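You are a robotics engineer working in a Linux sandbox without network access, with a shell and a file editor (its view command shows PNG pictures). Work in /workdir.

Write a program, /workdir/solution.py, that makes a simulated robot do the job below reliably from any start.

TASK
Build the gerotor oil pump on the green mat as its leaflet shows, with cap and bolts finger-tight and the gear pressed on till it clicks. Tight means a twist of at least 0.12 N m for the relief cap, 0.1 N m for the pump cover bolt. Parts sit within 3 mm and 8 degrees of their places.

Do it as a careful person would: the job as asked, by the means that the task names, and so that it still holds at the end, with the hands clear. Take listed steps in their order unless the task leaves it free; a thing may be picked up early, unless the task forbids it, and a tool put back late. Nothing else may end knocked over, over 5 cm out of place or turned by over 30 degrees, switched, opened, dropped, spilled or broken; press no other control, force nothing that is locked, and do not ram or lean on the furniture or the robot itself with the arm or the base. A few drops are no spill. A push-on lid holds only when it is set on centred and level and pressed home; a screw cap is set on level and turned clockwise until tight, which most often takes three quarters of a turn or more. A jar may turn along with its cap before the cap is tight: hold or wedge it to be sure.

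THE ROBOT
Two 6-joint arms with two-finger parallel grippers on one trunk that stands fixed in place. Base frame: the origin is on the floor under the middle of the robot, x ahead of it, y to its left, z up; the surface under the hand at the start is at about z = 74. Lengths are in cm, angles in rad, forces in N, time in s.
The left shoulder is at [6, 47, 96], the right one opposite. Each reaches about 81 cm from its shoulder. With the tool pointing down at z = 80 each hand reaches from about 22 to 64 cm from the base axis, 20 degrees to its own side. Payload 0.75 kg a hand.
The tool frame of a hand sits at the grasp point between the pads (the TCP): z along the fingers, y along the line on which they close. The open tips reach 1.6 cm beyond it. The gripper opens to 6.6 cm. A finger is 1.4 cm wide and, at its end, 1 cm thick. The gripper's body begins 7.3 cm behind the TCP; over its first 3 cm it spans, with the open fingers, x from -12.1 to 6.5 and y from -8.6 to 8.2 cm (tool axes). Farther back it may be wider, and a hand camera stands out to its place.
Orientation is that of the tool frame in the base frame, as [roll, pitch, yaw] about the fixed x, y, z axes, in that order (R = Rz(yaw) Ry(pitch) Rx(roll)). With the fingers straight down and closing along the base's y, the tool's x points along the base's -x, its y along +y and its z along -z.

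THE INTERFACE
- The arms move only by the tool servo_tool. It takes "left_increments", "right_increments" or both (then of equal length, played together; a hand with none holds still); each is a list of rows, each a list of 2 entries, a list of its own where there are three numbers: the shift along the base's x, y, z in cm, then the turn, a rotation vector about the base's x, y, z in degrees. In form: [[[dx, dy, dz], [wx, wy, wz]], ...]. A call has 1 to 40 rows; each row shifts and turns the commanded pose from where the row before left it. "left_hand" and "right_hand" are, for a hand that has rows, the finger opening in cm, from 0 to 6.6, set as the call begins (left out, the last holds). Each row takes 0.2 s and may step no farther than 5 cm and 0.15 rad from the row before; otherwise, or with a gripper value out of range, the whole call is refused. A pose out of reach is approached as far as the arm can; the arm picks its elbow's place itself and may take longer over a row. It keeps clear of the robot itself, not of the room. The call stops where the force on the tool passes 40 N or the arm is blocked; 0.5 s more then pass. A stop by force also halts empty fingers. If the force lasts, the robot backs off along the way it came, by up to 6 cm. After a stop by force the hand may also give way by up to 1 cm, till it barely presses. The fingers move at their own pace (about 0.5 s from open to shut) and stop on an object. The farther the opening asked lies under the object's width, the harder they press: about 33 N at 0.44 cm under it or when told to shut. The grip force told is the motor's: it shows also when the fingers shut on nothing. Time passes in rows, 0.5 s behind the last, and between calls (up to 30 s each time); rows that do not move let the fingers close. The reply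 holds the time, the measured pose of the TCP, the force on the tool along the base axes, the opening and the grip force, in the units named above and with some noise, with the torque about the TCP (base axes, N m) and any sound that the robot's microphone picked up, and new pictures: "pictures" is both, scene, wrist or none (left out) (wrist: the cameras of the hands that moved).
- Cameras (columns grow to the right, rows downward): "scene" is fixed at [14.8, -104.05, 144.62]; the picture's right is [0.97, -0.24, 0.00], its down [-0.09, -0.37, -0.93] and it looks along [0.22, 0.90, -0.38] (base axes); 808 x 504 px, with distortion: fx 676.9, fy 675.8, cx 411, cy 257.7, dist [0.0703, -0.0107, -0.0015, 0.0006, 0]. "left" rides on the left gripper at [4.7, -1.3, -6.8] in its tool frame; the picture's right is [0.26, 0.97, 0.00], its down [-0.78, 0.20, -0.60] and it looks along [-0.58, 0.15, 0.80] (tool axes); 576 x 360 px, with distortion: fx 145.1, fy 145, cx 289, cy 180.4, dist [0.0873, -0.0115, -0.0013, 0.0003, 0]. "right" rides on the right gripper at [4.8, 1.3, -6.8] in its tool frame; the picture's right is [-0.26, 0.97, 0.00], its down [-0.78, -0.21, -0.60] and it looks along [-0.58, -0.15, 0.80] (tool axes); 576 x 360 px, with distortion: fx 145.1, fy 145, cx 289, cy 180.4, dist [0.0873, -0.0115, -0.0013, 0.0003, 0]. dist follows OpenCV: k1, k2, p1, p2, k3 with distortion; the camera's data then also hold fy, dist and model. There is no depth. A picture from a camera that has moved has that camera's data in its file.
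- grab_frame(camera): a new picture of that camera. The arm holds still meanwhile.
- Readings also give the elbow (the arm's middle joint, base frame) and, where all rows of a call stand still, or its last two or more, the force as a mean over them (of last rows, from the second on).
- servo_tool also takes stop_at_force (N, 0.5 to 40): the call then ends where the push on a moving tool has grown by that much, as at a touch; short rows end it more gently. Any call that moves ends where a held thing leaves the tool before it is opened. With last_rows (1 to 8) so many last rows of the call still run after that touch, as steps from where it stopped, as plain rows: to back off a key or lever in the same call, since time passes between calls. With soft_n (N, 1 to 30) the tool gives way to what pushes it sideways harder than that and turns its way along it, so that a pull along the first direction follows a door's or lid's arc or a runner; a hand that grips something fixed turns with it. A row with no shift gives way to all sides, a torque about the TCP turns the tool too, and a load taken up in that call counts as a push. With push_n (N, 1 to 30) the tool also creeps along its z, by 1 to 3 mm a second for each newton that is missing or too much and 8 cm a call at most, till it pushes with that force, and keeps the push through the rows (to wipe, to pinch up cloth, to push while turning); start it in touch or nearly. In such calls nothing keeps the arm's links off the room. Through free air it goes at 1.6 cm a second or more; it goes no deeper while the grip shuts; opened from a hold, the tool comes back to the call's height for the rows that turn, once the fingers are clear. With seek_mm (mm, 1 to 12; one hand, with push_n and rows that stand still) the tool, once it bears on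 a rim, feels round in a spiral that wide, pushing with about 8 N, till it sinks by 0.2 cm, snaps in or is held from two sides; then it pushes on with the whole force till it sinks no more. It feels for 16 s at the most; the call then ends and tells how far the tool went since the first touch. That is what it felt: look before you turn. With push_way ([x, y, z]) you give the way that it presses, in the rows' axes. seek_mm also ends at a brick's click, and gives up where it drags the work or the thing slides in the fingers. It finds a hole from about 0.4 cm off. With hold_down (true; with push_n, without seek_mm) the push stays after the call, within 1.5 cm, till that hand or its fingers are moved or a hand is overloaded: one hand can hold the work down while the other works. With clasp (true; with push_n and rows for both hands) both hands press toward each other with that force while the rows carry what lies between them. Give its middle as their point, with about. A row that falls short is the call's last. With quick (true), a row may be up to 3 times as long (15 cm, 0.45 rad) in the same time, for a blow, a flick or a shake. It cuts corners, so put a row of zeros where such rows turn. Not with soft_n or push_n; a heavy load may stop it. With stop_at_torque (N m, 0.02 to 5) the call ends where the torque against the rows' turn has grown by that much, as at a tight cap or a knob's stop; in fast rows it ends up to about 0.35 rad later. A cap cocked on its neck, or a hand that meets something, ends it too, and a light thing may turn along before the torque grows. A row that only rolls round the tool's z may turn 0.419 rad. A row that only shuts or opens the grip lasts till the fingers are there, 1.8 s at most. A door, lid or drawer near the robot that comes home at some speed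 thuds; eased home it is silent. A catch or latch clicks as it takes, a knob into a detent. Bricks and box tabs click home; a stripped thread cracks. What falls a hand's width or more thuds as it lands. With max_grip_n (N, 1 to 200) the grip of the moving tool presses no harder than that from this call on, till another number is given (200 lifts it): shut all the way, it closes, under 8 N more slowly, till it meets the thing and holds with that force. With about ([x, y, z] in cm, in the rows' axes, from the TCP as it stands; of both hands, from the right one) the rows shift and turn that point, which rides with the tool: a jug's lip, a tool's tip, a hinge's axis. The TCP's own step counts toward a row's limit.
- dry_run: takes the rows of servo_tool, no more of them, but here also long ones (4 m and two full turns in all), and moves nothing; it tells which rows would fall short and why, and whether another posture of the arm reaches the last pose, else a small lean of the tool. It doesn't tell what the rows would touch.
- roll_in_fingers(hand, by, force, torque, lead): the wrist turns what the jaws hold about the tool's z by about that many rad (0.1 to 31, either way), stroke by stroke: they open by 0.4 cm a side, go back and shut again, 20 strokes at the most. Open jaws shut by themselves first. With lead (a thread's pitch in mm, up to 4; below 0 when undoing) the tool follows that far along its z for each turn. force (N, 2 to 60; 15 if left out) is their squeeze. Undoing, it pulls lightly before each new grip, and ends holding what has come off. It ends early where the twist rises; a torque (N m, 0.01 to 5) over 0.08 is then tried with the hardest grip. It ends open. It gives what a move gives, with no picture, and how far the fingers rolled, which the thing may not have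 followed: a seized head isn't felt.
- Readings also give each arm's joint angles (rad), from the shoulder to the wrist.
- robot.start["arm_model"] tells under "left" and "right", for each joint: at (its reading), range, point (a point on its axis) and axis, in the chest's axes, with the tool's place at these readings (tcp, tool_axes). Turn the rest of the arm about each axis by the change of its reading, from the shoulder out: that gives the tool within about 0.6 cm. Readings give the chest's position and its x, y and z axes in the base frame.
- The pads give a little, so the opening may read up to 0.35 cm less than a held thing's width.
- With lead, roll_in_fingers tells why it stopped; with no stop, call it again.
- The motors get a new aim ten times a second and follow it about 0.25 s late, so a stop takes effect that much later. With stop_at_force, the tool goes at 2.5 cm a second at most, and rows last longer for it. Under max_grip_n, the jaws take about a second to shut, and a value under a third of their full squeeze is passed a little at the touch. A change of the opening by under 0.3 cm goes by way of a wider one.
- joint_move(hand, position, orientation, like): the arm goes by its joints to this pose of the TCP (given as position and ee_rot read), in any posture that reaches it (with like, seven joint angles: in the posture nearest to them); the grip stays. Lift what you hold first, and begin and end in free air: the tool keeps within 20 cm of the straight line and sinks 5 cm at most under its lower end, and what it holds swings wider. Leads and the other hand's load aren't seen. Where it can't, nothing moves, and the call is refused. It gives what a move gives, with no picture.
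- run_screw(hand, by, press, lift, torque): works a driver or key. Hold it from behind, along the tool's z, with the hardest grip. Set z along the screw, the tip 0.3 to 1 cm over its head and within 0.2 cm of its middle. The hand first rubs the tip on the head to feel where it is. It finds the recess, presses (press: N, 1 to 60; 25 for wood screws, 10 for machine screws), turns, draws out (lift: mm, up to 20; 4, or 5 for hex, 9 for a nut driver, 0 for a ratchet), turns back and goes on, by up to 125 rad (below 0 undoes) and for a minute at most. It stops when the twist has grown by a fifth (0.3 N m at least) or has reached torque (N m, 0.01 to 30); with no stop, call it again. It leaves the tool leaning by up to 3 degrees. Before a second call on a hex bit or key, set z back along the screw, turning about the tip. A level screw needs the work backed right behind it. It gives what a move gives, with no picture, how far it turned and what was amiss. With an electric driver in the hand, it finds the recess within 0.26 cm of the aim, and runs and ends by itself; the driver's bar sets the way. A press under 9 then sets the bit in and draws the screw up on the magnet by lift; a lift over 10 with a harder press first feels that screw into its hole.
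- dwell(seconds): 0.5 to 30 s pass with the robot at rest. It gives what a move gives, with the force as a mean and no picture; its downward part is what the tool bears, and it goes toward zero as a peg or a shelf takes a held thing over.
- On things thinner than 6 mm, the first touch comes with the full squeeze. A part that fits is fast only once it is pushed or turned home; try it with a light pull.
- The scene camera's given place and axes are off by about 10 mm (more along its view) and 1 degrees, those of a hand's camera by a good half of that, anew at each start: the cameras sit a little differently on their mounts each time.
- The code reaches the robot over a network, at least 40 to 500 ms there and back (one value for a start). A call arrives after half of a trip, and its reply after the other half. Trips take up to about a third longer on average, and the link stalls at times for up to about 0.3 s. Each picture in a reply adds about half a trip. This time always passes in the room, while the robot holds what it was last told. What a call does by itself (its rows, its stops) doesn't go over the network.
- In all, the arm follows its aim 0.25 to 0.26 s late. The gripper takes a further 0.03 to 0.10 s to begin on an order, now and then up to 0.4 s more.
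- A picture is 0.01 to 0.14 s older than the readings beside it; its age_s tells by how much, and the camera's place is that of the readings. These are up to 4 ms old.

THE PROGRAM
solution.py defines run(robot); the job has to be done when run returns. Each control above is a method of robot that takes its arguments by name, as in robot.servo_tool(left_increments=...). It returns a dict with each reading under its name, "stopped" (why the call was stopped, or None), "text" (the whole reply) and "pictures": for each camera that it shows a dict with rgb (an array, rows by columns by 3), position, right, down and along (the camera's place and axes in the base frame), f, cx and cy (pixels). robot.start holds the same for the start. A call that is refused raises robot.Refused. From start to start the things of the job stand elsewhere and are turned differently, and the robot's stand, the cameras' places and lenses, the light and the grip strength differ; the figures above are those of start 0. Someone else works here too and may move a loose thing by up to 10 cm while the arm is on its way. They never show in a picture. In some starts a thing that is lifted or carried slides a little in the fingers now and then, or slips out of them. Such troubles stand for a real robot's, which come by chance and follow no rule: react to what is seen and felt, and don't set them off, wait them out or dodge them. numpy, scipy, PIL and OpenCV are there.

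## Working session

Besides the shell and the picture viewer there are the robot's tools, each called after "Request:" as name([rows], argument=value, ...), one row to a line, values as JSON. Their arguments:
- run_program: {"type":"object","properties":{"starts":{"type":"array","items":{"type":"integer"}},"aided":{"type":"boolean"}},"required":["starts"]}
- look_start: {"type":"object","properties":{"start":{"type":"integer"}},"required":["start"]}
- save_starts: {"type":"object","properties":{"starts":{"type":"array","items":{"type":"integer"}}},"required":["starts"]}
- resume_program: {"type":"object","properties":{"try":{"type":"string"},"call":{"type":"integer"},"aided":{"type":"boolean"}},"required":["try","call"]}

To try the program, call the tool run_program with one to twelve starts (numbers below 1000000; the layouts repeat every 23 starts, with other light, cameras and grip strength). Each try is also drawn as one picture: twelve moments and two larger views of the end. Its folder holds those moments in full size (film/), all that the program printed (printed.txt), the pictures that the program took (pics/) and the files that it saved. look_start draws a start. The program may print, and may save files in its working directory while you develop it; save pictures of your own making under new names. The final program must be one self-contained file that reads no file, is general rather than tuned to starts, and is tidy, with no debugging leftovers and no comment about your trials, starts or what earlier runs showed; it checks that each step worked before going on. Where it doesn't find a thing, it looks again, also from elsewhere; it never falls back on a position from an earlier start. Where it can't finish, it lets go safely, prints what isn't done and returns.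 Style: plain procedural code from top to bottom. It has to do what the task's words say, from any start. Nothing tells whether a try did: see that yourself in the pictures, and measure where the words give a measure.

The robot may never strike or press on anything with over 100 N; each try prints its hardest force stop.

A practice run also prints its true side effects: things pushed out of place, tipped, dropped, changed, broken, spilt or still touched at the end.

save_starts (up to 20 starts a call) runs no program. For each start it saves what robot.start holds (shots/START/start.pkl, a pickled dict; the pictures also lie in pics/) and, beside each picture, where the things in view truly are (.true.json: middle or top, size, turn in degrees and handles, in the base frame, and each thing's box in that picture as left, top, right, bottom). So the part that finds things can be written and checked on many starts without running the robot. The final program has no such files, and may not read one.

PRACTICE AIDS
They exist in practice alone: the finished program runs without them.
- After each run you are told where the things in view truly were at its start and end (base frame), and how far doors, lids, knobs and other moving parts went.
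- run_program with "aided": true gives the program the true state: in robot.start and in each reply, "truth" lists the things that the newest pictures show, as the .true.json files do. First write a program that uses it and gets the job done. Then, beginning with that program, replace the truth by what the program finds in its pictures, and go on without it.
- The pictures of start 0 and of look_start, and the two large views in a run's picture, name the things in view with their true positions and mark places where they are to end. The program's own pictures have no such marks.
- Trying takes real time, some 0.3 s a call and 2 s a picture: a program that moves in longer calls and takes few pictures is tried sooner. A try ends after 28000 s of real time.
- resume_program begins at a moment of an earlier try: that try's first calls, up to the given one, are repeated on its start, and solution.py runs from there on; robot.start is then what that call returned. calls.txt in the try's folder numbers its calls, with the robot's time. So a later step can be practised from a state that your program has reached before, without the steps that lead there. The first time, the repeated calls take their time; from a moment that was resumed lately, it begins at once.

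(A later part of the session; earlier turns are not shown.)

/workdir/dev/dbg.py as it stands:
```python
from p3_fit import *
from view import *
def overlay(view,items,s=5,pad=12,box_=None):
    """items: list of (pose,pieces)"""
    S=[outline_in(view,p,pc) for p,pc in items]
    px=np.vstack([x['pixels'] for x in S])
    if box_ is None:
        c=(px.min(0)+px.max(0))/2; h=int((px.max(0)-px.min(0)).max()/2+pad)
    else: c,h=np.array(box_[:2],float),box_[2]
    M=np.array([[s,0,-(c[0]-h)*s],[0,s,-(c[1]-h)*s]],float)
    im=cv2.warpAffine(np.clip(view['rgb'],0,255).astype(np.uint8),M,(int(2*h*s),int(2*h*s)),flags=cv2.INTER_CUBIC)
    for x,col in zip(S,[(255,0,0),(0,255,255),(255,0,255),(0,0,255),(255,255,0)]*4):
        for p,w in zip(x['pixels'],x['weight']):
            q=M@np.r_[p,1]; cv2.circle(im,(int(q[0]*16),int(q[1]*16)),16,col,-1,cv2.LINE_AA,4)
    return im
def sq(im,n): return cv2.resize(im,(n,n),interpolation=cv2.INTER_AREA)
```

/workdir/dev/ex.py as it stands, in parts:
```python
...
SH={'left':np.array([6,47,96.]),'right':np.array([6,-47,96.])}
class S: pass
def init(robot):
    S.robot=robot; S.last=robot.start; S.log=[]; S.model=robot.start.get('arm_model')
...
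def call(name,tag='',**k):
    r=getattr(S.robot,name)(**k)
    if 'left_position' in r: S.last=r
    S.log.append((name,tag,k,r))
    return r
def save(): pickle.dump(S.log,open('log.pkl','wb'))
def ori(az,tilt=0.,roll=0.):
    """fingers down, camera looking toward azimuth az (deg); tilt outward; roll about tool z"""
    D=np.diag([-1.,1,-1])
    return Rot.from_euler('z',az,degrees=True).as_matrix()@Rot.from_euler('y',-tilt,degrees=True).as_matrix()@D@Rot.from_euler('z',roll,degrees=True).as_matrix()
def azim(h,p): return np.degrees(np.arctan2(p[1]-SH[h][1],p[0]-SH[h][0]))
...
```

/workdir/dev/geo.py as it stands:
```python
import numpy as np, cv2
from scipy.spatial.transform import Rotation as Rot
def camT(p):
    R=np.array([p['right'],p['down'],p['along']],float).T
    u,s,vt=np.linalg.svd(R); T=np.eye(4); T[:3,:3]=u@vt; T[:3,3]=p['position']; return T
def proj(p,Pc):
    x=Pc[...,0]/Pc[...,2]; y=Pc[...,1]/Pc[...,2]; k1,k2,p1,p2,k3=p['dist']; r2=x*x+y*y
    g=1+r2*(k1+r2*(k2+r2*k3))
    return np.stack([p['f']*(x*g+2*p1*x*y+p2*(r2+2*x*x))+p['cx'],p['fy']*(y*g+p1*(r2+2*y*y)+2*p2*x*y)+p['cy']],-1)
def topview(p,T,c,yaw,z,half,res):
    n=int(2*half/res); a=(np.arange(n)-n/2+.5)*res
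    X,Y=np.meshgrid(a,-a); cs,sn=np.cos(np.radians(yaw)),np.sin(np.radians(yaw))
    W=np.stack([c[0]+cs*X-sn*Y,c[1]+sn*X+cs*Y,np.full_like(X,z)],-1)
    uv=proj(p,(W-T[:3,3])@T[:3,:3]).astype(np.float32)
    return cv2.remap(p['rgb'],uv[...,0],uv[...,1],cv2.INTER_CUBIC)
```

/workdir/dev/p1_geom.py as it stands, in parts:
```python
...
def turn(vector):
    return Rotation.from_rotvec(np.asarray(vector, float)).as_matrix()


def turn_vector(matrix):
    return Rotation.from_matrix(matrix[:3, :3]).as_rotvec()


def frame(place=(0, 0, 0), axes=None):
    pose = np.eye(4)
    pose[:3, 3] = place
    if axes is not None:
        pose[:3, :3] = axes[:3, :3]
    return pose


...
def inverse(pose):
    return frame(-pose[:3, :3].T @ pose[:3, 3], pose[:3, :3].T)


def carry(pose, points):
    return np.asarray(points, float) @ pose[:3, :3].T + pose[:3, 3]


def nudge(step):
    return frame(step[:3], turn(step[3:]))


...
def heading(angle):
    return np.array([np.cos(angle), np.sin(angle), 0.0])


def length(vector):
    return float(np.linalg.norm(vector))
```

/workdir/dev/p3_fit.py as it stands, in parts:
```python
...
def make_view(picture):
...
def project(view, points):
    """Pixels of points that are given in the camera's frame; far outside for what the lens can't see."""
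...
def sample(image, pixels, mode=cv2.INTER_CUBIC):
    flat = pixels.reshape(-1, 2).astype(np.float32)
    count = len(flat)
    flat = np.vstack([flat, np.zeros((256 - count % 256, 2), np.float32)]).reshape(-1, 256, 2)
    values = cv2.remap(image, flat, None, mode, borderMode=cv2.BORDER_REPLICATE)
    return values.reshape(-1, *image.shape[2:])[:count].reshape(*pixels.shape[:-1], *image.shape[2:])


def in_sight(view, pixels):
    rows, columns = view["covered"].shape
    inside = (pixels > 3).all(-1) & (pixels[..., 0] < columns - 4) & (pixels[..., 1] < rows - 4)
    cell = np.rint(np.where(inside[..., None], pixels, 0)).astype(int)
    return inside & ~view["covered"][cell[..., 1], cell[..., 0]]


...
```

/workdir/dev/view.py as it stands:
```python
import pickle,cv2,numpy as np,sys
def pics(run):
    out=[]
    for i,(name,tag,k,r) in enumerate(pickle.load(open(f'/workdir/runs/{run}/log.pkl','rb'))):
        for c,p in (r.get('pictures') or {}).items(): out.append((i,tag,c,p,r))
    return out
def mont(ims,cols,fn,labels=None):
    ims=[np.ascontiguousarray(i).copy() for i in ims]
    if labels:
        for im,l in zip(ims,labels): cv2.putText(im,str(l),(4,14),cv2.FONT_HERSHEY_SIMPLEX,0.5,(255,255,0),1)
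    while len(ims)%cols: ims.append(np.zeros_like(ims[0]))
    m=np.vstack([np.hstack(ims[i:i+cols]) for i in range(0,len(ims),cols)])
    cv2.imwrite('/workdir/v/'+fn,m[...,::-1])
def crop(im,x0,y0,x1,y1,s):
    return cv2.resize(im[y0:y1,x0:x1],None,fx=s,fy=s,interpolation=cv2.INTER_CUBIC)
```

View /workdir/v/a.png

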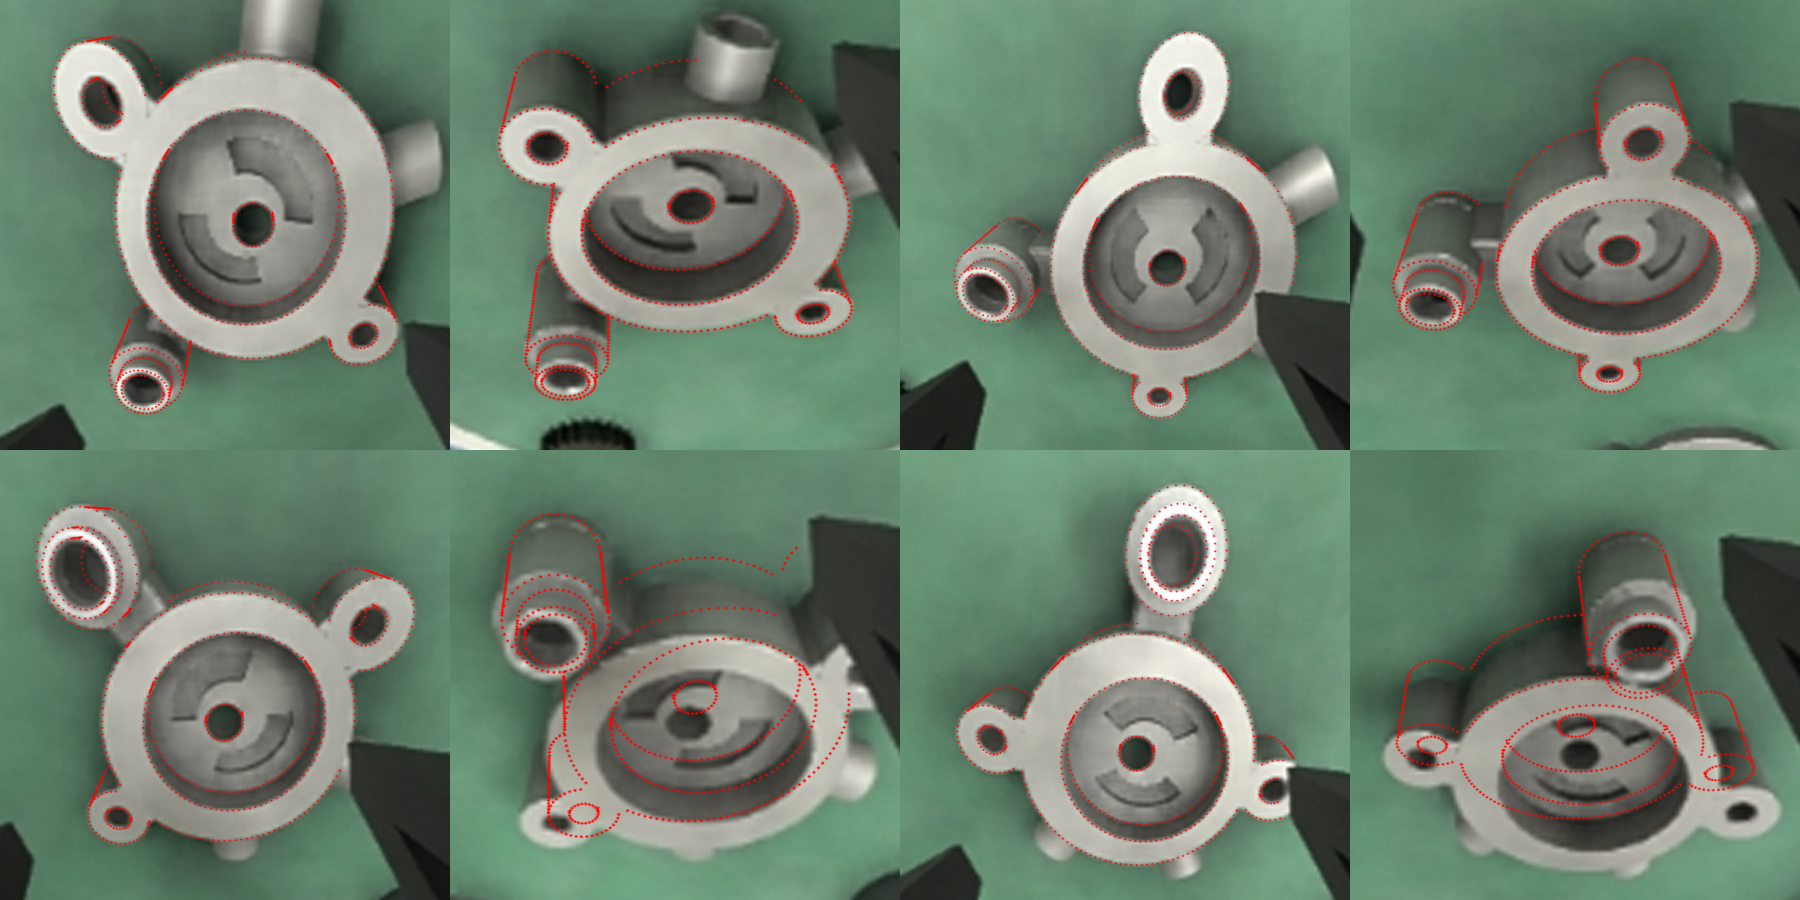

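```bash
cd /workdir/dev
cat > p4_arm.py <<'E'
from p3_fit import *
# ---------------------------------------------------------------- arm kinematics

JOINTS = [0, 1, 3, 4, 5, 6]
DOWN = np.diag([-1.0, 1.0, -1.0])


def make_chain(start, hand):
    model = start["arm_model"][hand]
    chest = frame(start["chest position"], np.array(start["chest axes"], float).T)
    axes = np.array(model["axis"], float)[JOINTS] @ chest[:3, :3].T
    tool = turn(turn_vector(np.array(model["tool_axes"], float).T))
    return {"at": np.array(model["at"], float)[JOINTS], "range": np.array(model["range"], float)[JOINTS],
            "points": carry(chest, np.array(model["point"], float)[JOINTS]),
            "axes": axes / np.linalg.norm(axes, axis=1, keepdims=True), "tool": chest @ frame(model["tcp"], tool)}


def forward(chain, joints):
    """The tool's pose, and its shift and turn in base axes for a step of each joint."""
    turns = Rotation.from_rotvec(chain["axes"] * (joints - chain["at"])[:, None]).as_matrix()
    pose, points, axes = np.eye(4), [], []
    for point, axis, matrix in zip(chain["points"], chain["axes"], turns):
        points.append(carry(pose, point))
        axes.append(pose[:3, :3] @ axis)
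        pose = pose @ frame(point - matrix @ point, matrix)
    pose = pose @ chain["tool"]
    return pose, np.vstack([np.cross(axes, pose[:3, 3] - points).T, np.transpose(axes)])


def gap(pose, goal):
    """The shift and turn, in base axes, from a pose to a goal."""
    return np.r_[goal[:3, 3] - pose[:3, 3], turn_vector(goal[:3, :3] @ pose[:3, :3].T)]


def solve_joints(chain, goal, joints):
    """The joint angles near the given ones that reach the goal, or None."""
    scale = np.array([1, 1, 1, 20, 20, 20])
    for _ in range(40):
        pose, rates = forward(chain, joints)
        miss, rates = gap(pose, goal) * scale, rates * scale[:, None]
        if length(miss) < 0.002:
            return joints
        step = np.linalg.solve(rates.T @ rates + 0.02 * np.eye(6), rates.T @ miss)
        joints = np.clip(joints + step / max(1, np.abs(step).max() / 0.4), *chain["range"].T)
    return None

E
python3 - <<'E'
from p4_arm import *
import pickle,json
st=pickle.load(open('../shots/16/start.pkl','rb'))
L=pickle.load(open('../runs/004_start16/log.pkl','rb'))
for h in ('left','right'):
    ch=make_chain(st,h); E=[]
    for n,t,k,r in L:
        q=np.array(r[h+'_joint angles'])[JOINTS]; T=frame(r[h+'_position'],Rotation.from_euler('xyz',r[h+'_ee_rot']).as_matrix())
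        E.append(gap(forward(ch,q)[0],T))
    print(h,np.abs(E).max(0).round(4))
    print(np.linalg.norm(np.diff(np.vstack([ch['points'],ch['tool'][:3,3]]),axis=0),axis=1))
for s in range(23):
    th={}
    for c in ['scene','left','right']:
        for t in json.load(open(f'../shots/{s}/pics/000_{c}.true.json'))['things']:
            if 'inj' not in t['name'] and 'leaf' not in t['name']: th[(t['name'],tuple(t['centre']))]=t
    ab={'pump body':'B','outer rotor':'O','inner rotor with shaft':'I','pump cover':'C','brass relief plunger':'P','red relief spring':'S','pump cover bolt':'b','relief cap':'c','drive gear':'G'}
    print(s,' '.join(f"{ab[k[0]]}{np.hypot(k[1][0]-6,k[1][1]-47):.0f}/{np.hypot(k[1][0]-6,k[1][1]+47):.0f}" for k in sorted(th,key=lambda k:ab[k[0]])))
E
```

```text
left [0.0567 0.0718 0.0454 0.0018 0.0022 0.0028]
[ 4.81       30.58227755 20.00148994  9.99268733 10.47107444  9.50089469]
right [0.086  0.0862 0.1027 0.0024 0.002  0.0025]
[ 4.8        30.58953252 20.00153494  9.99374805 10.47061125  9.5005263 ]
0 B69/61 C65/84 G55/70 I45/70 O79/73 P84/60 S60/53 b51/63 b55/58 c74/49
1 B78/61 C73/77 G88/46 I52/61 O63/65 P52/56 S69/45 b59/54 b64/50 c74/46
2 B62/57 C65/83 G78/60 I41/68 O58/72 P66/66 S58/50 b48/60 b53/55 c60/44
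3 B70/63 C66/82 G78/45 I45/63 O51/67 P61/70 S62/46 b52/56 b57/51 c82/55
4 B76/56 C66/71 G92/52 I52/61 O59/63 P54/55 S69/45 b59/54 b64/50 c86/66
5 B76/50 C69/72 G59/49 I45/70 O53/71 P83/64 S60/53 b51/63 b55/58 c64/63
6 B56/67 C57/91 G69/55 I34/77 O45/84 P59/48 S49/59 b40/69 b44/64 c66/47
7 B65/69 C58/85 G62/52 I34/77 O47/75 P50/67 S49/59 b40/69 b44/64 c52/60
8 B66/66 C60/86 G53/63 I38/72 O47/71 P74/53 S54/54 b44/65 b48/60 c51/75
9 B89/59 C77/47 G82/28 I54/54 O76/72 P61/53 S72/38 b61/47 b66/43 c80/66
10 B88/67 C64/76 G80/47 I52/68 O72/59 P87/54 S67/52 b58/61 b62/57 c75/52
11 B78/65 C70/77 G84/50 I52/61 O65/59 P78/36 S69/45 b59/54 b64/50 c76/49
12 B75/51 C68/68 G87/62 I54/54 O60/58 P82/68 S72/38 b61/47 b66/43 c84/46
13 B77/53 C64/66 G83/37 I50/58 O82/64 P76/43 S67/42 b57/51 b62/47 c63/55
14 B60/71 C45/81 G58/89 I45/61 O43/71 P64/83 S64/57 b53/58 b58/57 c76/66
15 B64/75 C45/83 G63/64 I45/61 O50/69 P69/66 S64/57 b53/58 b58/57 c59/87
16 B66/58 C71/76 G82/57 I41/68 O53/68 P72/33 S58/50 b48/60 b53/55 c72/43
17 B86/67 C71/70 G66/59 I52/61 O56/67 P73/61 S69/45 b59/54 b64/50 c76/46
18 B61/59 C66/83 G54/80 I38/72 O43/82 P51/65 S54/54 b44/65 b48/60 c68/44
19 B69/56 C67/81 G73/70 I41/68 O48/72 P66/45 S58/50 b48/60 b53/55 c53/61
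20 B78/59 C67/83 G48/55 I41/68 O51/68 P62/69 S58/50 b48/60 b53/55 c57/74
21 B69/67 C64/87 G88/65 I45/70 O50/75 P56/75 S60/53 b51/63 b55/58 c77/49
22 B63/67 C71/86 G73/50 I45/70 O52/73 P68/57 S60/53 b51/63 b55/58 c76/56
```

```bash
cd /workdir; cat >> dev/ex.py <<'E'

from p4_arm import *
def init2(robot,st=None):
    init(robot); st=st or robot.start
    S.chain={h:make_chain(st,h) for h in SH}
    S.cmd={h:readT(h) for h in SH}
def readT(h,r=None): return frame(*pose(h,r))
def readq(h,r=None): return np.array((r or S.last)[h+'_joint angles'])[JOINTS]
def rows_to(T0,Ts):
    rows=[]
    for T in Ts:
        g=gap(T0,T); rows.append([g[:3].tolist(),np.degrees(g[3:]).tolist()]); T0=T
    return rows
def jmove(h,T,tag='',step=2.5,still=2,**k):
    ch=S.chain[h]; q0=solve_joints(ch,S.cmd[h],readq(h)); q1=solve_joints(ch,T,q0)
    if q1 is None or q1[2]<0.12: print('unreachable',tag); return None
    n=int(np.ceil(max(1,length(T[:3,3]-S.cmd[h][:3,3])/step,np.abs(q1-q0).max()/0.09,length(gap(S.cmd[h],T)[3:])/0.09)))
    Ts=[forward(ch,q0+(q1-q0)*(i+1)/n)[0] for i in range(n-1)]+[T]*(1+still)
    while Ts:
        r=call('servo_tool',tag,**{h+'_increments':rows_to(S.cmd[h],Ts[:40])},**(k if len(Ts)<=40 else {})); S.cmd[h]=Ts[:40][-1]; Ts=Ts[40:]
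    if r['stopped']: print('STOP',r['stopped'])
    return r
def need_tilt(h,p,lim=58.5):
    r=np.hypot(*(np.array(p)-SH[h])[:2])
    for t in range(0,60):
        if np.hypot(r-20*np.sin(np.radians(t)),p[2]+20*np.cos(np.radians(t))-96)<lim: return t
    return 90
E
cat > solution.py <<'E'
import sys; sys.path.insert(0,'/workdir/dev')
from ex import *
def run(robot):
    init2(robot); rng=np.random.default_rng(1)
    TH=[t for t in robot.start['truth'] if 'inj' not in t['name'] and 'leaf' not in t['name']]
    pickle.dump(robot.start,open('start.pkl','wb'))
    park={'left':frame([22,32,106],ori(-43)),'right':frame([22,-32,106],ori(43))}
    try:
        for h in SH: jmove(h,park[h])
        for h in SH:
            first=True
            for t in TH+[t for t in TH if t['name'] in('pump body','pump cover')]:
                p=np.array([*t['centre'][:2],t['foot_top_z'][1]])
                if np.hypot(*(p-SH[h])[:2])>73: continue
                for rep in range(2):
                    az=azim(h,p); d=heading(np.radians(az))
                    P=p+[0,0,4+4*rep]+rng.uniform(-1.5,1.5,3)*[1,1,0]-d*rng.uniform(0,3)
                    tilt=need_tilt(h,P)
                    if tilt>15: P[2]=max(P[2],85); P-=d*3; tilt=need_tilt(h,P)
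                    if tilt>35: continue
                    R=ori(az,tilt,rng.uniform(-100,100) if tilt<5 and p[0]<55 else rng.uniform(-15,15))
                    up=frame([*P[:2],91],R); 
                    if jmove(h,frame([*(P-d*2)[:2],91],R),still=0) is None: continue
                    jmove(h,frame(P,R),t['name'],pictures='wrist')
                    if first and tilt==0 and rep==1:
                        first=False
                        for w in (5.4,4.2,2.2,1.1,0.3):
                            call('servo_tool','finger',**{h+'_increments':[[[0,0,0],[0,0,0]]]*3,h+'_hand':w},pictures='wrist')
                        call('servo_tool','open',**{h+'_increments':[[[0,0,0],[0,0,0]]]*3,h+'_hand':6.6})
                    jmove(h,frame([*(P-d*2)[:2],91],R),still=0)
            jmove(h,park[h])
    finally: save()
    print('.'*2500)
E
```

```text
(no output)
```

Request:
run_program(starts=[2,20,11], aided=true)

```text
start 2: the program ran to its end; ended at 311 s after 142 calls; force stops 0; side effects: none; picture: runs/005_start2/film.png
truly, at the start (base frame, cm): pump body middle [42.2, -2.8, 76.0], turned 175.0 degrees; outer rotor middle [50.7, 9.5, 74.7], turned -153.0 degrees; inner rotor with shaft middle [32.5, 15.1, 78.2], turned -65.0 degrees; pump cover middle [62.2, 13.5, 75.0], turned 102.0 degrees; brass relief plunger middle [52.3, 0.3, 74.8], turned -43.0 degrees; red relief spring middle [32.5, -4.4, 76.1], turned -90.0 degrees; pump cover bolt middle [32.5, 7.1, 75.8], turned -90.0 degrees; pump cover bolt middle [32.5, 1.6, 75.8], turned -90.0 degrees; relief cap middle [27.3, -8.9, 74.9], turned 59.0 degrees; drive gear middle [55.3, -13.4, 74.9], turned 33.0 degrees; fuel injector middle [37.8, -27.2, 78.3], turned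 -90.0 degrees; injector grommet middle [31.0, -26.7, 74.7], turned -90.0 degrees; fuel injector middle [37.8, -32.2, 78.3], turned -90.0 degrees; injector grommet middle [31.0, -31.7, 74.7], turned -90.0 degrees; fuel injector middle [37.8, -37.2, 78.3], turned -90.0 degrees; injector grommet middle [31.0, -36.7, 74.7], turned -90.0 degrees
truly, at the end (base frame, cm): pump body middle [42.2, -2.8, 76.0], turned 175.0 degrees; outer rotor middle [50.7, 9.5, 74.7], turned -153.0 degrees; inner rotor with shaft middle [32.5, 15.1, 78.2], turned -65.0 degrees; pump cover middle [62.2, 13.5, 75.0], turned 102.0 degrees; brass relief plunger middle [52.3, 0.3, 74.8], turned -43.0 degrees; pump cover bolt middle [32.5, 7.1, 75.8], turned -90.0 degrees; pump cover bolt middle [32.5, 1.6, 75.8], turned -90.0 degrees; relief cap middle [27.3, -8.9, 74.9], turned 59.0 degrees; drive gear middle [55.3, -13.4, 74.9], turned 33.0 degrees; fuel injector middle [37.8, -32.2, 78.3], turned -90.0 degrees; fuel injector middle [37.8, -27.2, 78.3], turned -90.0 degrees; fuel injector middle [37.8, -37.2, 78.3], turned -90.0 degrees; injector grommet middle [31.0, -31.7, 74.7], turned -90.0 degrees; injector grommet middle [31.0, -26.7, 74.7], turned -90.0 degrees; injector grommet middle [31.0, -36.7, 74.7], turned -90.0 degrees; fuel injector middle [37.8, -42.2, 78.3], turned -90.0 degrees
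................................................................................................................................................................................................................................................................................................................................................................................................................................................................................................................................................................................................................................................................................................................................................................................................................................................................................................................................................................................................................................................................................................................................................................................................................................................................................................................................................................................................................................................................................................................................................................................................................................................................................................................................................................................................................................................................................................................................................................................................................................................................................................................................................................................................................................................................................................................................................................................................................................................................................................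...................................................................................................

start 20: the program ran to its end; ended at 282 s after 130 calls; force stops 0; side effects: none; picture: runs/005_start20/film.png
truly, at the start (base frame, cm): pump body middle [54.3, -13.9, 76.0], turned 102.0 degrees; outer rotor middle [41.8, 10.9, 74.7], turned 22.0 degrees; inner rotor with shaft middle [32.5, 15.1, 78.2], turned -65.0 degrees; pump cover middle [63.1, 12.7, 75.0], turned 91.0 degrees; brass relief plunger middle [51.5, 5.3, 74.8], turned -56.0 degrees; red relief spring middle [32.5, -4.4, 76.1], turned -90.0 degrees; pump cover bolt middle [32.5, 7.1, 75.8], turned -90.0 degrees; pump cover bolt middle [32.5, 1.6, 75.8], turned -90.0 degrees; relief cap middle [51.1, 11.8, 74.9], turned 122.0 degrees; drive gear middle [26.8, 4.2, 74.9], turned -109.0 degrees; fuel injector middle [37.8, -27.2, 78.3], turned -90.0 degrees; fuel injector middle [37.8, -32.2, 78.3], turned -90.0 degrees; injector grommet middle [31.0, -26.7, 74.7], turned -90.0 degrees; fuel injector middle [37.8, -37.2, 78.3], turned -90.0 degrees; injector grommet middle [31.0, -31.7, 74.7], turned -90.0 degrees; injector grommet middle [31.0, -36.7, 74.7], turned -90.0 degrees
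truly, at the end (base frame, cm): pump body middle [54.3, -13.9, 76.0], turned 102.0 degrees; outer rotor middle [41.8, 10.9, 74.7], turned 22.0 degrees; inner rotor with shaft middle [32.5, 15.1, 78.2], turned -65.0 degrees; pump cover middle [63.1, 12.7, 75.0], turned 91.0 degrees; brass relief plunger middle [51.5, 5.3, 74.8], turned -56.0 degrees; red relief spring middle [32.5, -4.4, 76.1], turned -90.0 degrees; pump cover bolt middle [32.5, 7.1, 75.8], turned -90.0 degrees; pump cover bolt middle [32.5, 1.6, 75.8], turned -90.0 degrees; relief cap middle [51.1, 11.8, 74.9], turned 122.0 degrees; drive gear middle [26.8, 4.2, 74.9], turned -109.0 degrees; fuel injector middle [37.8, -32.2, 78.3], turned -90.0 degrees; fuel injector middle [37.8, -37.2, 78.3], turned -90.0 degrees; fuel injector middle [37.8, -27.2, 78.3], turned -90.0 degrees; injector grommet middle [31.0, -31.7, 74.7], turned -90.0 degrees; injector grommet middle [31.0, -36.7, 74.7], turned -90.0 degrees; fuel injector middle [37.8, -42.2, 78.3], turned -90.0 degrees
............................................................................................................................................................................................................................................................................................................................................................................................................................................................................................................................................................................................................................................................................................................................................................................................................................................................................................................................................................................................................................................................................................................................................................................................................................................................................................................................................................................................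.......................................................................................................................................................................................................................................................................................................................................................................................................................................................................................................................................................................................................................................................................................................................................................................................................................................................................................................................................................................................................................................................................................................................................................................................................

start 11: the program ran to its end; ended at 228 s after 118 calls; force stops 0; side effects: none; picture: runs/005_start11/film.png
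truly, at the start (base frame, cm): pump body middle [59.9, -9.9, 76.0], turned 95.0 degrees; outer rotor middle [46.8, -3.9, 74.7], turned 20.0 degrees; inner rotor with shaft middle [37.5, 5.1, 78.2], turned -65.0 degrees; pump cover middle [62.6, 5.6, 75.0], turned -72.0 degrees; brass relief plunger middle [34.8, -25.7, 74.8], turned -115.0 degrees; red relief spring middle [37.5, -14.5, 76.1], turned -90.0 degrees; pump cover bolt middle [37.5, -3.0, 75.8], turned -90.0 degrees; pump cover bolt middle [37.5, -8.5, 75.8], turned -90.0 degrees; relief cap middle [45.4, -18.4, 74.9], turned 153.0 degrees; drive gear middle [50.3, -24.7, 74.9], turned -101.0 degrees; fuel injector middle [42.8, -37.2, 78.3], turned -90.0 degrees; fuel injector middle [42.8, -42.2, 78.3], turned -90.0 degrees; fuel injector middle [42.8, -47.2, 78.3], turned -90.0 degrees; injector grommet middle [36.0, -36.8, 74.7], turned -90.0 degrees; injector grommet middle [36.0, -41.8, 74.7], turned -90.0 degrees; fuel injector middle [42.8, -52.2, 78.3], turned -90.0 degrees
truly, at the end (base frame, cm): pump body middle [59.9, -9.9, 76.0], turned 95.0 degrees; outer rotor middle [46.8, -3.9, 74.7], turned 20.0 degrees; inner rotor with shaft middle [37.5, 5.1, 78.2], turned -65.0 degrees; pump cover middle [62.6, 5.6, 75.0], turned -72.0 degrees; brass relief plunger middle [34.8, -25.7, 74.8], turned -115.0 degrees; pump cover bolt middle [37.5, -3.0, 75.8], turned -90.0 degrees; pump cover bolt middle [37.5, -8.5, 75.8], turned -90.0 degrees; relief cap middle [45.4, -18.4, 74.9], turned 153.0 degrees; drive gear middle [50.3, -24.7, 74.9], turned -101.0 degrees; injector grommet middle [36.0, -36.8, 74.7], turned -90.0 degrees; fuel injector middle [42.8, -37.2, 78.3], turned -90.0 degrees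; injector grommet middle [36.0, -41.8, 74.7], turned -90.0 degrees; fuel injector middle [42.8, -42.2, 78.3], turned -90.0 degrees; injector grommet middle [36.0, -46.8, 74.7], turned -90.0 degrees; fuel injector middle [42.8, -47.2, 78.3], turned -90.0 degrees; injector grommet middle [36.0, -51.8, 74.7], turned -90.0 degrees
......................................................................................................................................................................................................................................................................................................................................................................................................................................................................................................................................................................................................................................................................................................................................................................................................................................................................................................................................................................................................................................................................................................................................................................................................................................................................................................................................................................................................................................................................................................................................................................................................................................................................................................................................................................................................................................................................................................................................................................................................................................................................................................................................................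.............................................................................................................................................................................................................................................................................................................................................................................................................................................
```

```bash
cd /workdir/dev; python3 -c "
from view import *
from geo import *
P=pics('005_start20')
print([(i,p[1][:8],p[2][0],p[4][p[2]+'_gripper_width']) for i,p in enumerate(P)])
F=[p for p in P if p[1]=='finger']
g=lambda im:(255*(im/255.)**0.5).astype(np.uint8)
mont([crop(g(p[3]['rgb']),140,100,440,360,2) for p in F[:1]+F[2:5:2]+F[5:6]+F[7:10:2]],3,'a.png')
"
```

```text
[(0, 'outer ro', 'l', 6.6), (1, 'outer ro', 'l', 6.6), (2, 'finger', 'l', 5.4), (3, 'finger', 'l', 4.2), (4, 'finger', 'l', 2.2), (5, 'finger', 'l', 1.1), (6, 'finger', 'l', 0.2), (7, 'inner ro', 'l', 6.61), (8, 'inner ro', 'l', 6.61), (9, 'pump cov', 'l', 6.61), (10, 'pump cov', 'l', 6.61), (11, 'brass re', 'l', 6.61), (12, 'brass re', 'l', 6.61), (13, 'red reli', 'l', 6.61), (14, 'red reli', 'l', 6.61), (15, 'pump cov', 'l', 6.61), (16, 'pump cov', 'l', 6.61), (17, 'pump cov', 'l', 6.61), (18, 'pump cov', 'l', 6.61), (19, 'relief c', 'l', 6.61), (20, 'relief c', 'l', 6.61), (21, 'drive ge', 'l', 6.61), (22, 'drive ge', 'l', 6.61), (23, 'pump cov', 'l', 6.61), (24, 'pump cov', 'l', 6.61), (25, 'pump bod', 'r', 6.58), (26, 'pump bod', 'r', 6.58), (27, 'finger', 'r', 5.41), (28, 'finger', 'r', 4.21), (29, 'finger', 'r', 2.2), (30, 'finger', 'r', 1.11), (31, 'finger', 'r', 0.19), (32, 'outer ro', 'r', 6.61), (33, 'outer ro', 'r', 6.61), (34, 'inner ro', 'r', 6.61), (35, 'inner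 ro', 'r', 6.61), (36, 'brass re', 'r', 6.61), (37, 'brass re', 'r', 6.61), (38, 'red reli', 'r', 6.61), (39, 'red reli', 'r', 6.61), (40, 'pump cov', 'r', 6.61), (41, 'pump cov', 'r', 6.61), (42, 'pump cov', 'r', 6.61), (43, 'pump cov', 'r', 6.61), (44, 'drive ge', 'r', 6.61), (45, 'drive ge', 'r', 6.61), (46, 'pump bod', 'r', 6.61), (47, 'pump bod', 'r', 6.61)]
```

View /workdir/v/a.png

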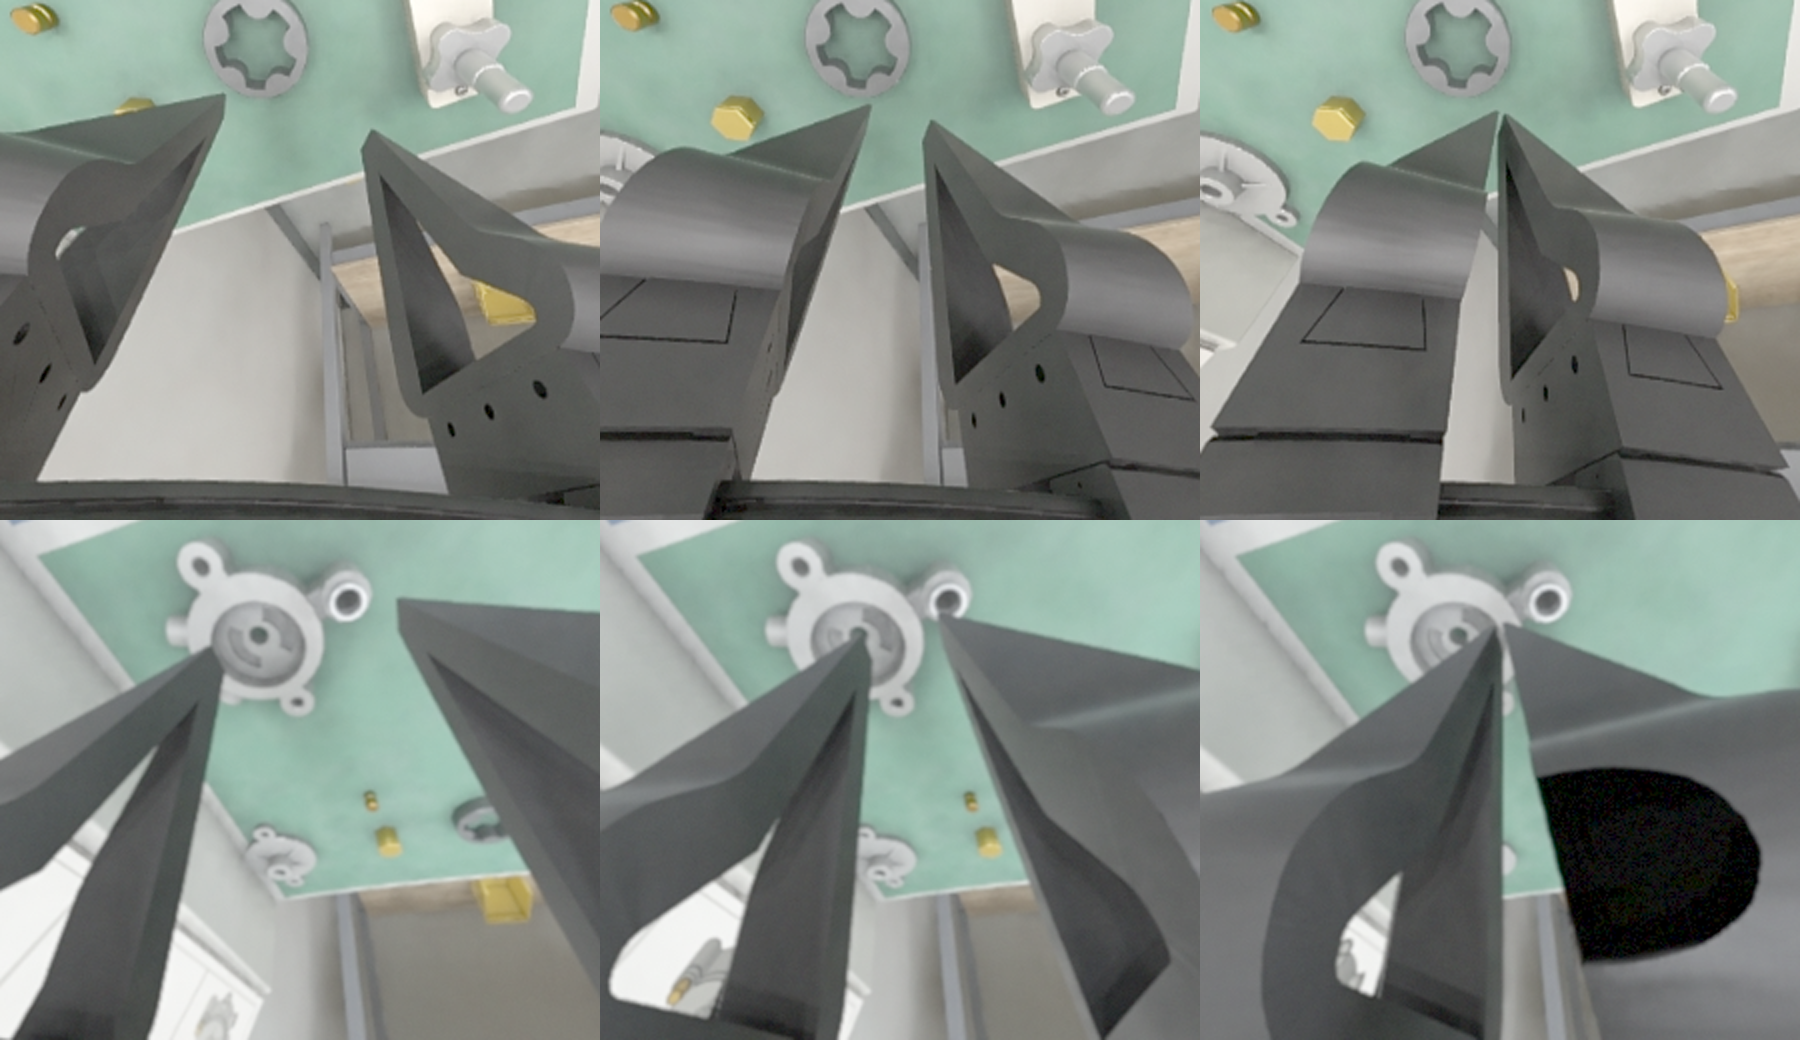

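```bash
cd /workdir/dev; python3 -c "
from dbg import *
import pickle
np.set_printoptions(suppress=True,precision=2,linewidth=200)
ims=[]
for s in range(23):
    st=pickle.load(open(f'../shots/{s}/start.pkl','rb')); o=[]
    for h in ('left','right'):
        v=make_view(st['pictures'][h]); T=frame(st[h+'_position'],Rotation.from_euler('xyz',st[h+'_ee_rot']).as_matrix())
        M=inverse(T)@v['told']; o+=[M[:3,3],M[:3,2],v['focus'][0],v['centre'],v['lens'][:2]]
        if s<6: ims.append(crop((255*(v['rgb']/255)**.5).astype(np.uint8),200,125,380,215,3))
    if s<8: print(s,*o)
mont(ims,3,'a.png')
"
```

```text
0 [ 4.67 -1.27 -6.83] [-0.58  0.15  0.8 ] 145.1 [289.  180.4] [ 0.09 -0.01] [ 4.68  1.29 -6.69] [-0.58 -0.15  0.8 ] 145.1 [289.  180.4] [ 0.09 -0.01]
1 [ 4.83 -1.28 -6.79] [-0.58  0.15  0.8 ] 145.1 [289.  180.4] [ 0.09 -0.01] [ 4.78  1.19 -6.69] [-0.58 -0.15  0.8 ] 145.1 [289.  180.4] [ 0.09 -0.01]
2 [ 4.71 -1.21 -6.77] [-0.58  0.15  0.8 ] 145.1 [289.  180.4] [ 0.09 -0.01] [ 4.78  1.32 -6.72] [-0.58 -0.15  0.8 ] 145.1 [289.  180.4] [ 0.09 -0.01]
3 [ 4.69 -1.29 -6.8 ] [-0.58  0.15  0.8 ] 145.1 [289.  180.4] [ 0.09 -0.01] [ 4.66  1.33 -6.73] [-0.58 -0.15  0.8 ] 145.1 [289.  180.4] [ 0.09 -0.01]
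4 [ 4.79 -1.21 -6.79] [-0.58  0.15  0.8 ] 145.1 [289.  180.4] [ 0.09 -0.01] [ 4.81  1.25 -6.74] [-0.58 -0.16  0.8 ] 145.1 [289.  180.4] [ 0.09 -0.01]
5 [ 4.72 -1.32 -6.79] [-0.57  0.15  0.8 ] 145.1 [289.  180.4] [ 0.09 -0.01] [ 4.66  1.22 -6.69] [-0.58 -0.15  0.8 ] 145.1 [289.  180.4] [ 0.09 -0.01]
6 [ 4.79 -1.27 -6.79] [-0.58  0.15  0.8 ] 145.1 [289.  180.4] [ 0.09 -0.01] [ 4.74  1.21 -6.73] [-0.58 -0.15  0.8 ] 145.1 [289.  180.4] [ 0.09 -0.01]
7 [ 4.77 -1.18 -6.78] [-0.58  0.15  0.8 ] 145.1 [289.  180.4] [ 0.09 -0.01] [ 4.81  1.31 -6.71] [-0.58 -0.15  0.8 ] 145.1 [289.  180.4] [ 0.09 -0.01]
```

View /workdir/v/a.png

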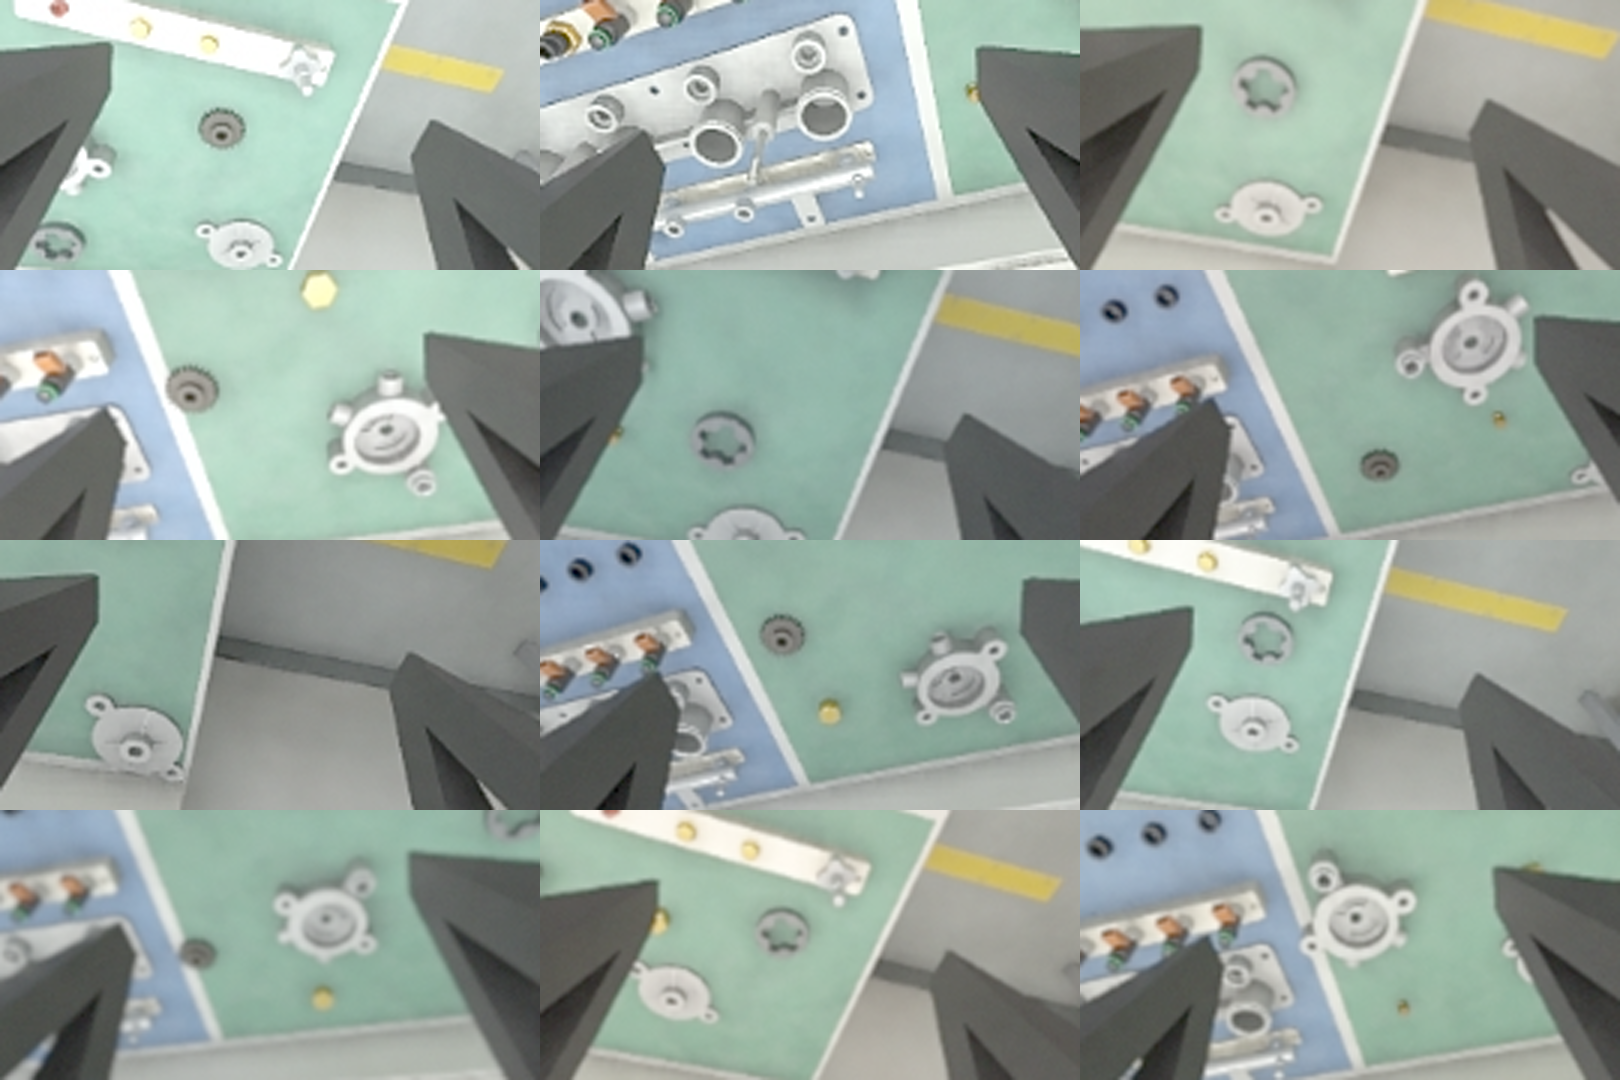

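```bash
cd /workdir/dev; cat > c_finger.py <<'E'
from dbg import *
import pickle
from scipy.optimize import least_squares
np.set_printoptions(suppress=True,precision=3,linewidth=200)
def readT(st,h): return frame(st[h+'_position'],Rotation.from_euler('xyz',st[h+'_ee_rot']).as_matrix())
names=['xa','xb','zt','y0','t0','xa2','xb2','t2','y2']
p0=np.array([.45,-.45,1.6,0,.1,1.1,-1.1,1.3,0])
def lines(p,w,eye):
    xa,xb,zt,y0,t0,xa2,xb2,t2,y2=p; out=[]
    for s in (1,-1):
        P=lambda x,y,z:np.array([x,s*(w/2+y),z])
        A,B,A1=P(xa,y0,zt),P(xb,y0,zt),P(xa,y0+t0,zt); A2,B2,A3=P(xa2,y2,zt-3),P(xb2,y2,zt-3),P(xa2,t2,zt-3)
        mid=P(0,.4,zt-1.5)
        if s*eye[1]<w/2-.5: L=[(A,B,.2,.8,6),(B,B2,.07,1.2,24)]
        else: L=[]
        L.append((A1,A3,.07,.8,18))
        for a,b,u0,u1,n in L:
            out.append(np.c_[a+np.linspace(u0,u1,n)[:,None]*(b-a),np.tile((b-a)/length(b-a),(n,1)),np.tile(mid,(n,1))])
    return np.vstack(out)
def measure(v,M,p,w,reach):
    L=lines(p,w,M[:3,3]); C=inverse(M); px=project(v,carry(C,L[:,:3])); al=project(v,carry(C,L[:,:3]+.01*L[:,3:6]))-px
    n=np.c_[al[:,1],-al[:,0]]; n/=np.linalg.norm(n,axis=1,keepdims=True); n*=-np.sign(((project(v,carry(C,L[:,6:]))-px)*n).sum(1))[:,None]
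    o=np.arange(-reach-1,reach+1.01,.5); g=sample(v['tone'].max(2),px[:,None]+n[:,None]*o[None,:,None]); sl=g[:,2:]-g[:,:-2]; o=o[1:-1]
    dark=np.array([np.r_[np.full(4,x[0]),x][:len(sl[0])] for x in g[:,1:-1]])
    k=np.clip((np.minimum(sl,35)*(dark<70)+.1*sl).argmax(1),1,len(o)-2); i=np.arange(len(k))
    for _ in range(3): k=np.clip(k+(sl[i,k+1]>sl[i,k])-1*(sl[i,k-1]>sl[i,k]),1,len(o)-2)
    l,m,r=sl[i,k-1],sl[i,k],sl[i,k+1]; off=o[k]+.5*np.clip(.5*(l-r)/np.minimum(l-2*m+r,-1e-6),-.5,.5)
    return px+n*off[:,None],n,(m>12)&in_sight(v,px),M[:3,3].copy()
sets=[]
for s in range(23):
    st=pickle.load(open(f'../shots/{s}/start.pkl','rb'))
    for h in ('left','right'):
        v=make_view(st['pictures'][h]); sets.append([h,inverse(readT(st,h))@v['told'],[(v,st[h+'_gripper_width'])],s])
for s in (2,20,11):
    for i,tag,h,p,r in pics(f'005_start{s}'):
        if tag=='finger' and r[h+'_gripper_width']>1: sets[2*s+(h=='right')][2].append((make_view(p),r[h+'_gripper_width']))
for h in ('left','right'):
    Ms=[x[1] for x in sets if x[0]==h]; print(h,np.mean([M[:3,3] for M in Ms],0),np.mean([turn_vector(M) for M in Ms],0))
X=np.zeros((len(sets),6)); p=p0.copy(); sig=np.array([.5,.5,.5,.007,.007,.007])
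def res(k,x,p,ms):
    M=sets[k][1]@nudge(x); C=inverse(M)
    return np.r_[np.concatenate([((project(v,carry(C,lines(p,w,m[3])[:,:3]))-m[0])*m[1]).sum(1)*m[2]/.7 for (v,w),m in zip(sets[k][2],ms)]),x/sig]
for it,reach in enumerate((14,14,10,8,6,4,3,3,2,2,2)):
    H=np.diag(1/np.array([.3,.3,.3,.1,.1,.5,.5,.5,.1])**2); g=-H@(p-p0); rms=[]
    for k in range(len(sets)):
        ms=[measure(v,sets[k][1]@nudge(X[k]),p,w,reach) for v,w in sets[k][2]]
        X[k]=least_squares(lambda x:res(k,x,p,ms),X[k],loss='cauchy',f_scale=max(1.5,reach/2),x_scale=sig,max_nfev=8).x
        r=res(k,X[k],p,ms); rms.append(np.median(np.abs(r[:-6]))*.7)
        J=np.stack([(res(k,X[k]+1e-5*e,p,ms)-r)*1e5 for e in np.eye(6)],1); K=np.stack([(res(k,X[k],p+1e-5*e,ms)-r)*1e5 for e in np.eye(len(p))],1)
        w=1/(1+(r/max(1,reach/2))**2); w[-6:]=1
        A=J.T@(J*w[:,None]); B=J.T@(K*w[:,None]); H+=K.T@(K*w[:,None])-B.T@np.linalg.solve(A,B); g-=K.T@(w*r)-B.T@np.linalg.solve(A,J.T@(w*r))
    p=p+np.linalg.solve(H,g); print(it,p,np.median(rms).round(2),np.max(rms).round(2))
print(np.sqrt(np.diag(np.linalg.inv(H))))
D=np.array([s[1][:3,:3]@x[:3] for s,x in zip(sets,X)]); print('mean',D.mean(0),'sd',D.std(0),'max',np.abs(D).max(0),'cam sd',X.std(0),np.degrees(X[:,3:].std(0)))
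for s in (2,20,11): print(s,D[2*s],D[2*s+1],np.degrees(X[2*s,3:]),np.degrees(X[2*s+1,3:]),rms[2*s],rms[2*s+1])
pickle.dump({(s[3],s[0]):s[1]@nudge(x) for s,x in zip(sets,X)},open('mounts.pkl','wb'))
E
time python3 c_finger.py
```

```text
left [ 4.747 -1.263 -6.777] [-0.544 -0.419  1.264]
right [ 4.745  1.261 -6.716] [-0.449 -0.582  1.759]
0 [ 0.691 -0.3    1.611 -0.01   0.206  1.284 -1.333  1.501  0.245] 0.34 1.02
1 [ 0.642 -0.289  1.681 -0.019  0.354  1.313 -1.416  1.459  0.311] 0.17 0.75
2 [ 0.641 -0.317  1.735  0.003  0.251  1.3   -1.379  1.436  0.298] 0.13 0.6
3 [ 0.646 -0.319  1.726  0.006  0.243  1.303 -1.372  1.429  0.296] 0.11 0.49
4 [ 0.656 -0.308  1.704  0.002  0.238  1.303 -1.367  1.441  0.292] 0.11 0.32
5 [ 0.665 -0.302  1.682 -0.002  0.233  1.296 -1.359  1.467  0.287] 0.09 0.18
6 [ 0.67  -0.297  1.673 -0.003  0.226  1.292 -1.358  1.479  0.285] 0.08 0.14
7 [ 0.671 -0.298  1.671 -0.003  0.227  1.291 -1.357  1.48   0.285] 0.08 0.12
8 [ 0.673 -0.297  1.669 -0.003  0.219  1.289 -1.356  1.482  0.285] 0.08 0.14
9 [ 0.673 -0.297  1.671 -0.003  0.218  1.289 -1.356  1.484  0.285] 0.08 0.14
10 [ 0.673 -0.297  1.67  -0.003  0.219  1.289 -1.355  1.483  0.284] 0.08 0.12
[0.069 0.069 0.073 0.005 0.024 0.069 0.069 0.028 0.005]
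mean [-0.022  0.03  -0.005] sd [0.358 0.32  0.704] max [0.798 0.859 2.702] cam sd [0.313 0.399 0.684 0.004 0.004 0.008] [0.214 0.24  0.452]
2 [0.106 0.028 0.665] [-0.089 -0.521  0.356] [ 0.094 -0.036 -0.247] [-0.228 -0.212  0.211] 0.057498311135606925 0.0953421598513515
20 [ 0.798 -0.087 -1.204] [-0.529 -0.179  0.779] [-0.407  0.046  0.118] [ 0.022 -0.671  0.03 ] 0.0592036647153708 0.10113074613547121
11 [ 0.376  0.786 -0.364] [-0.431 -0.458  0.667] [ 0.556  0.235 -0.411] [-0.163 -0.439 -0.31 ] 0.07014643424823816 0.1109952291607672
real	0m38.013s
user	0m36.965s
sys	0m0.949s
```

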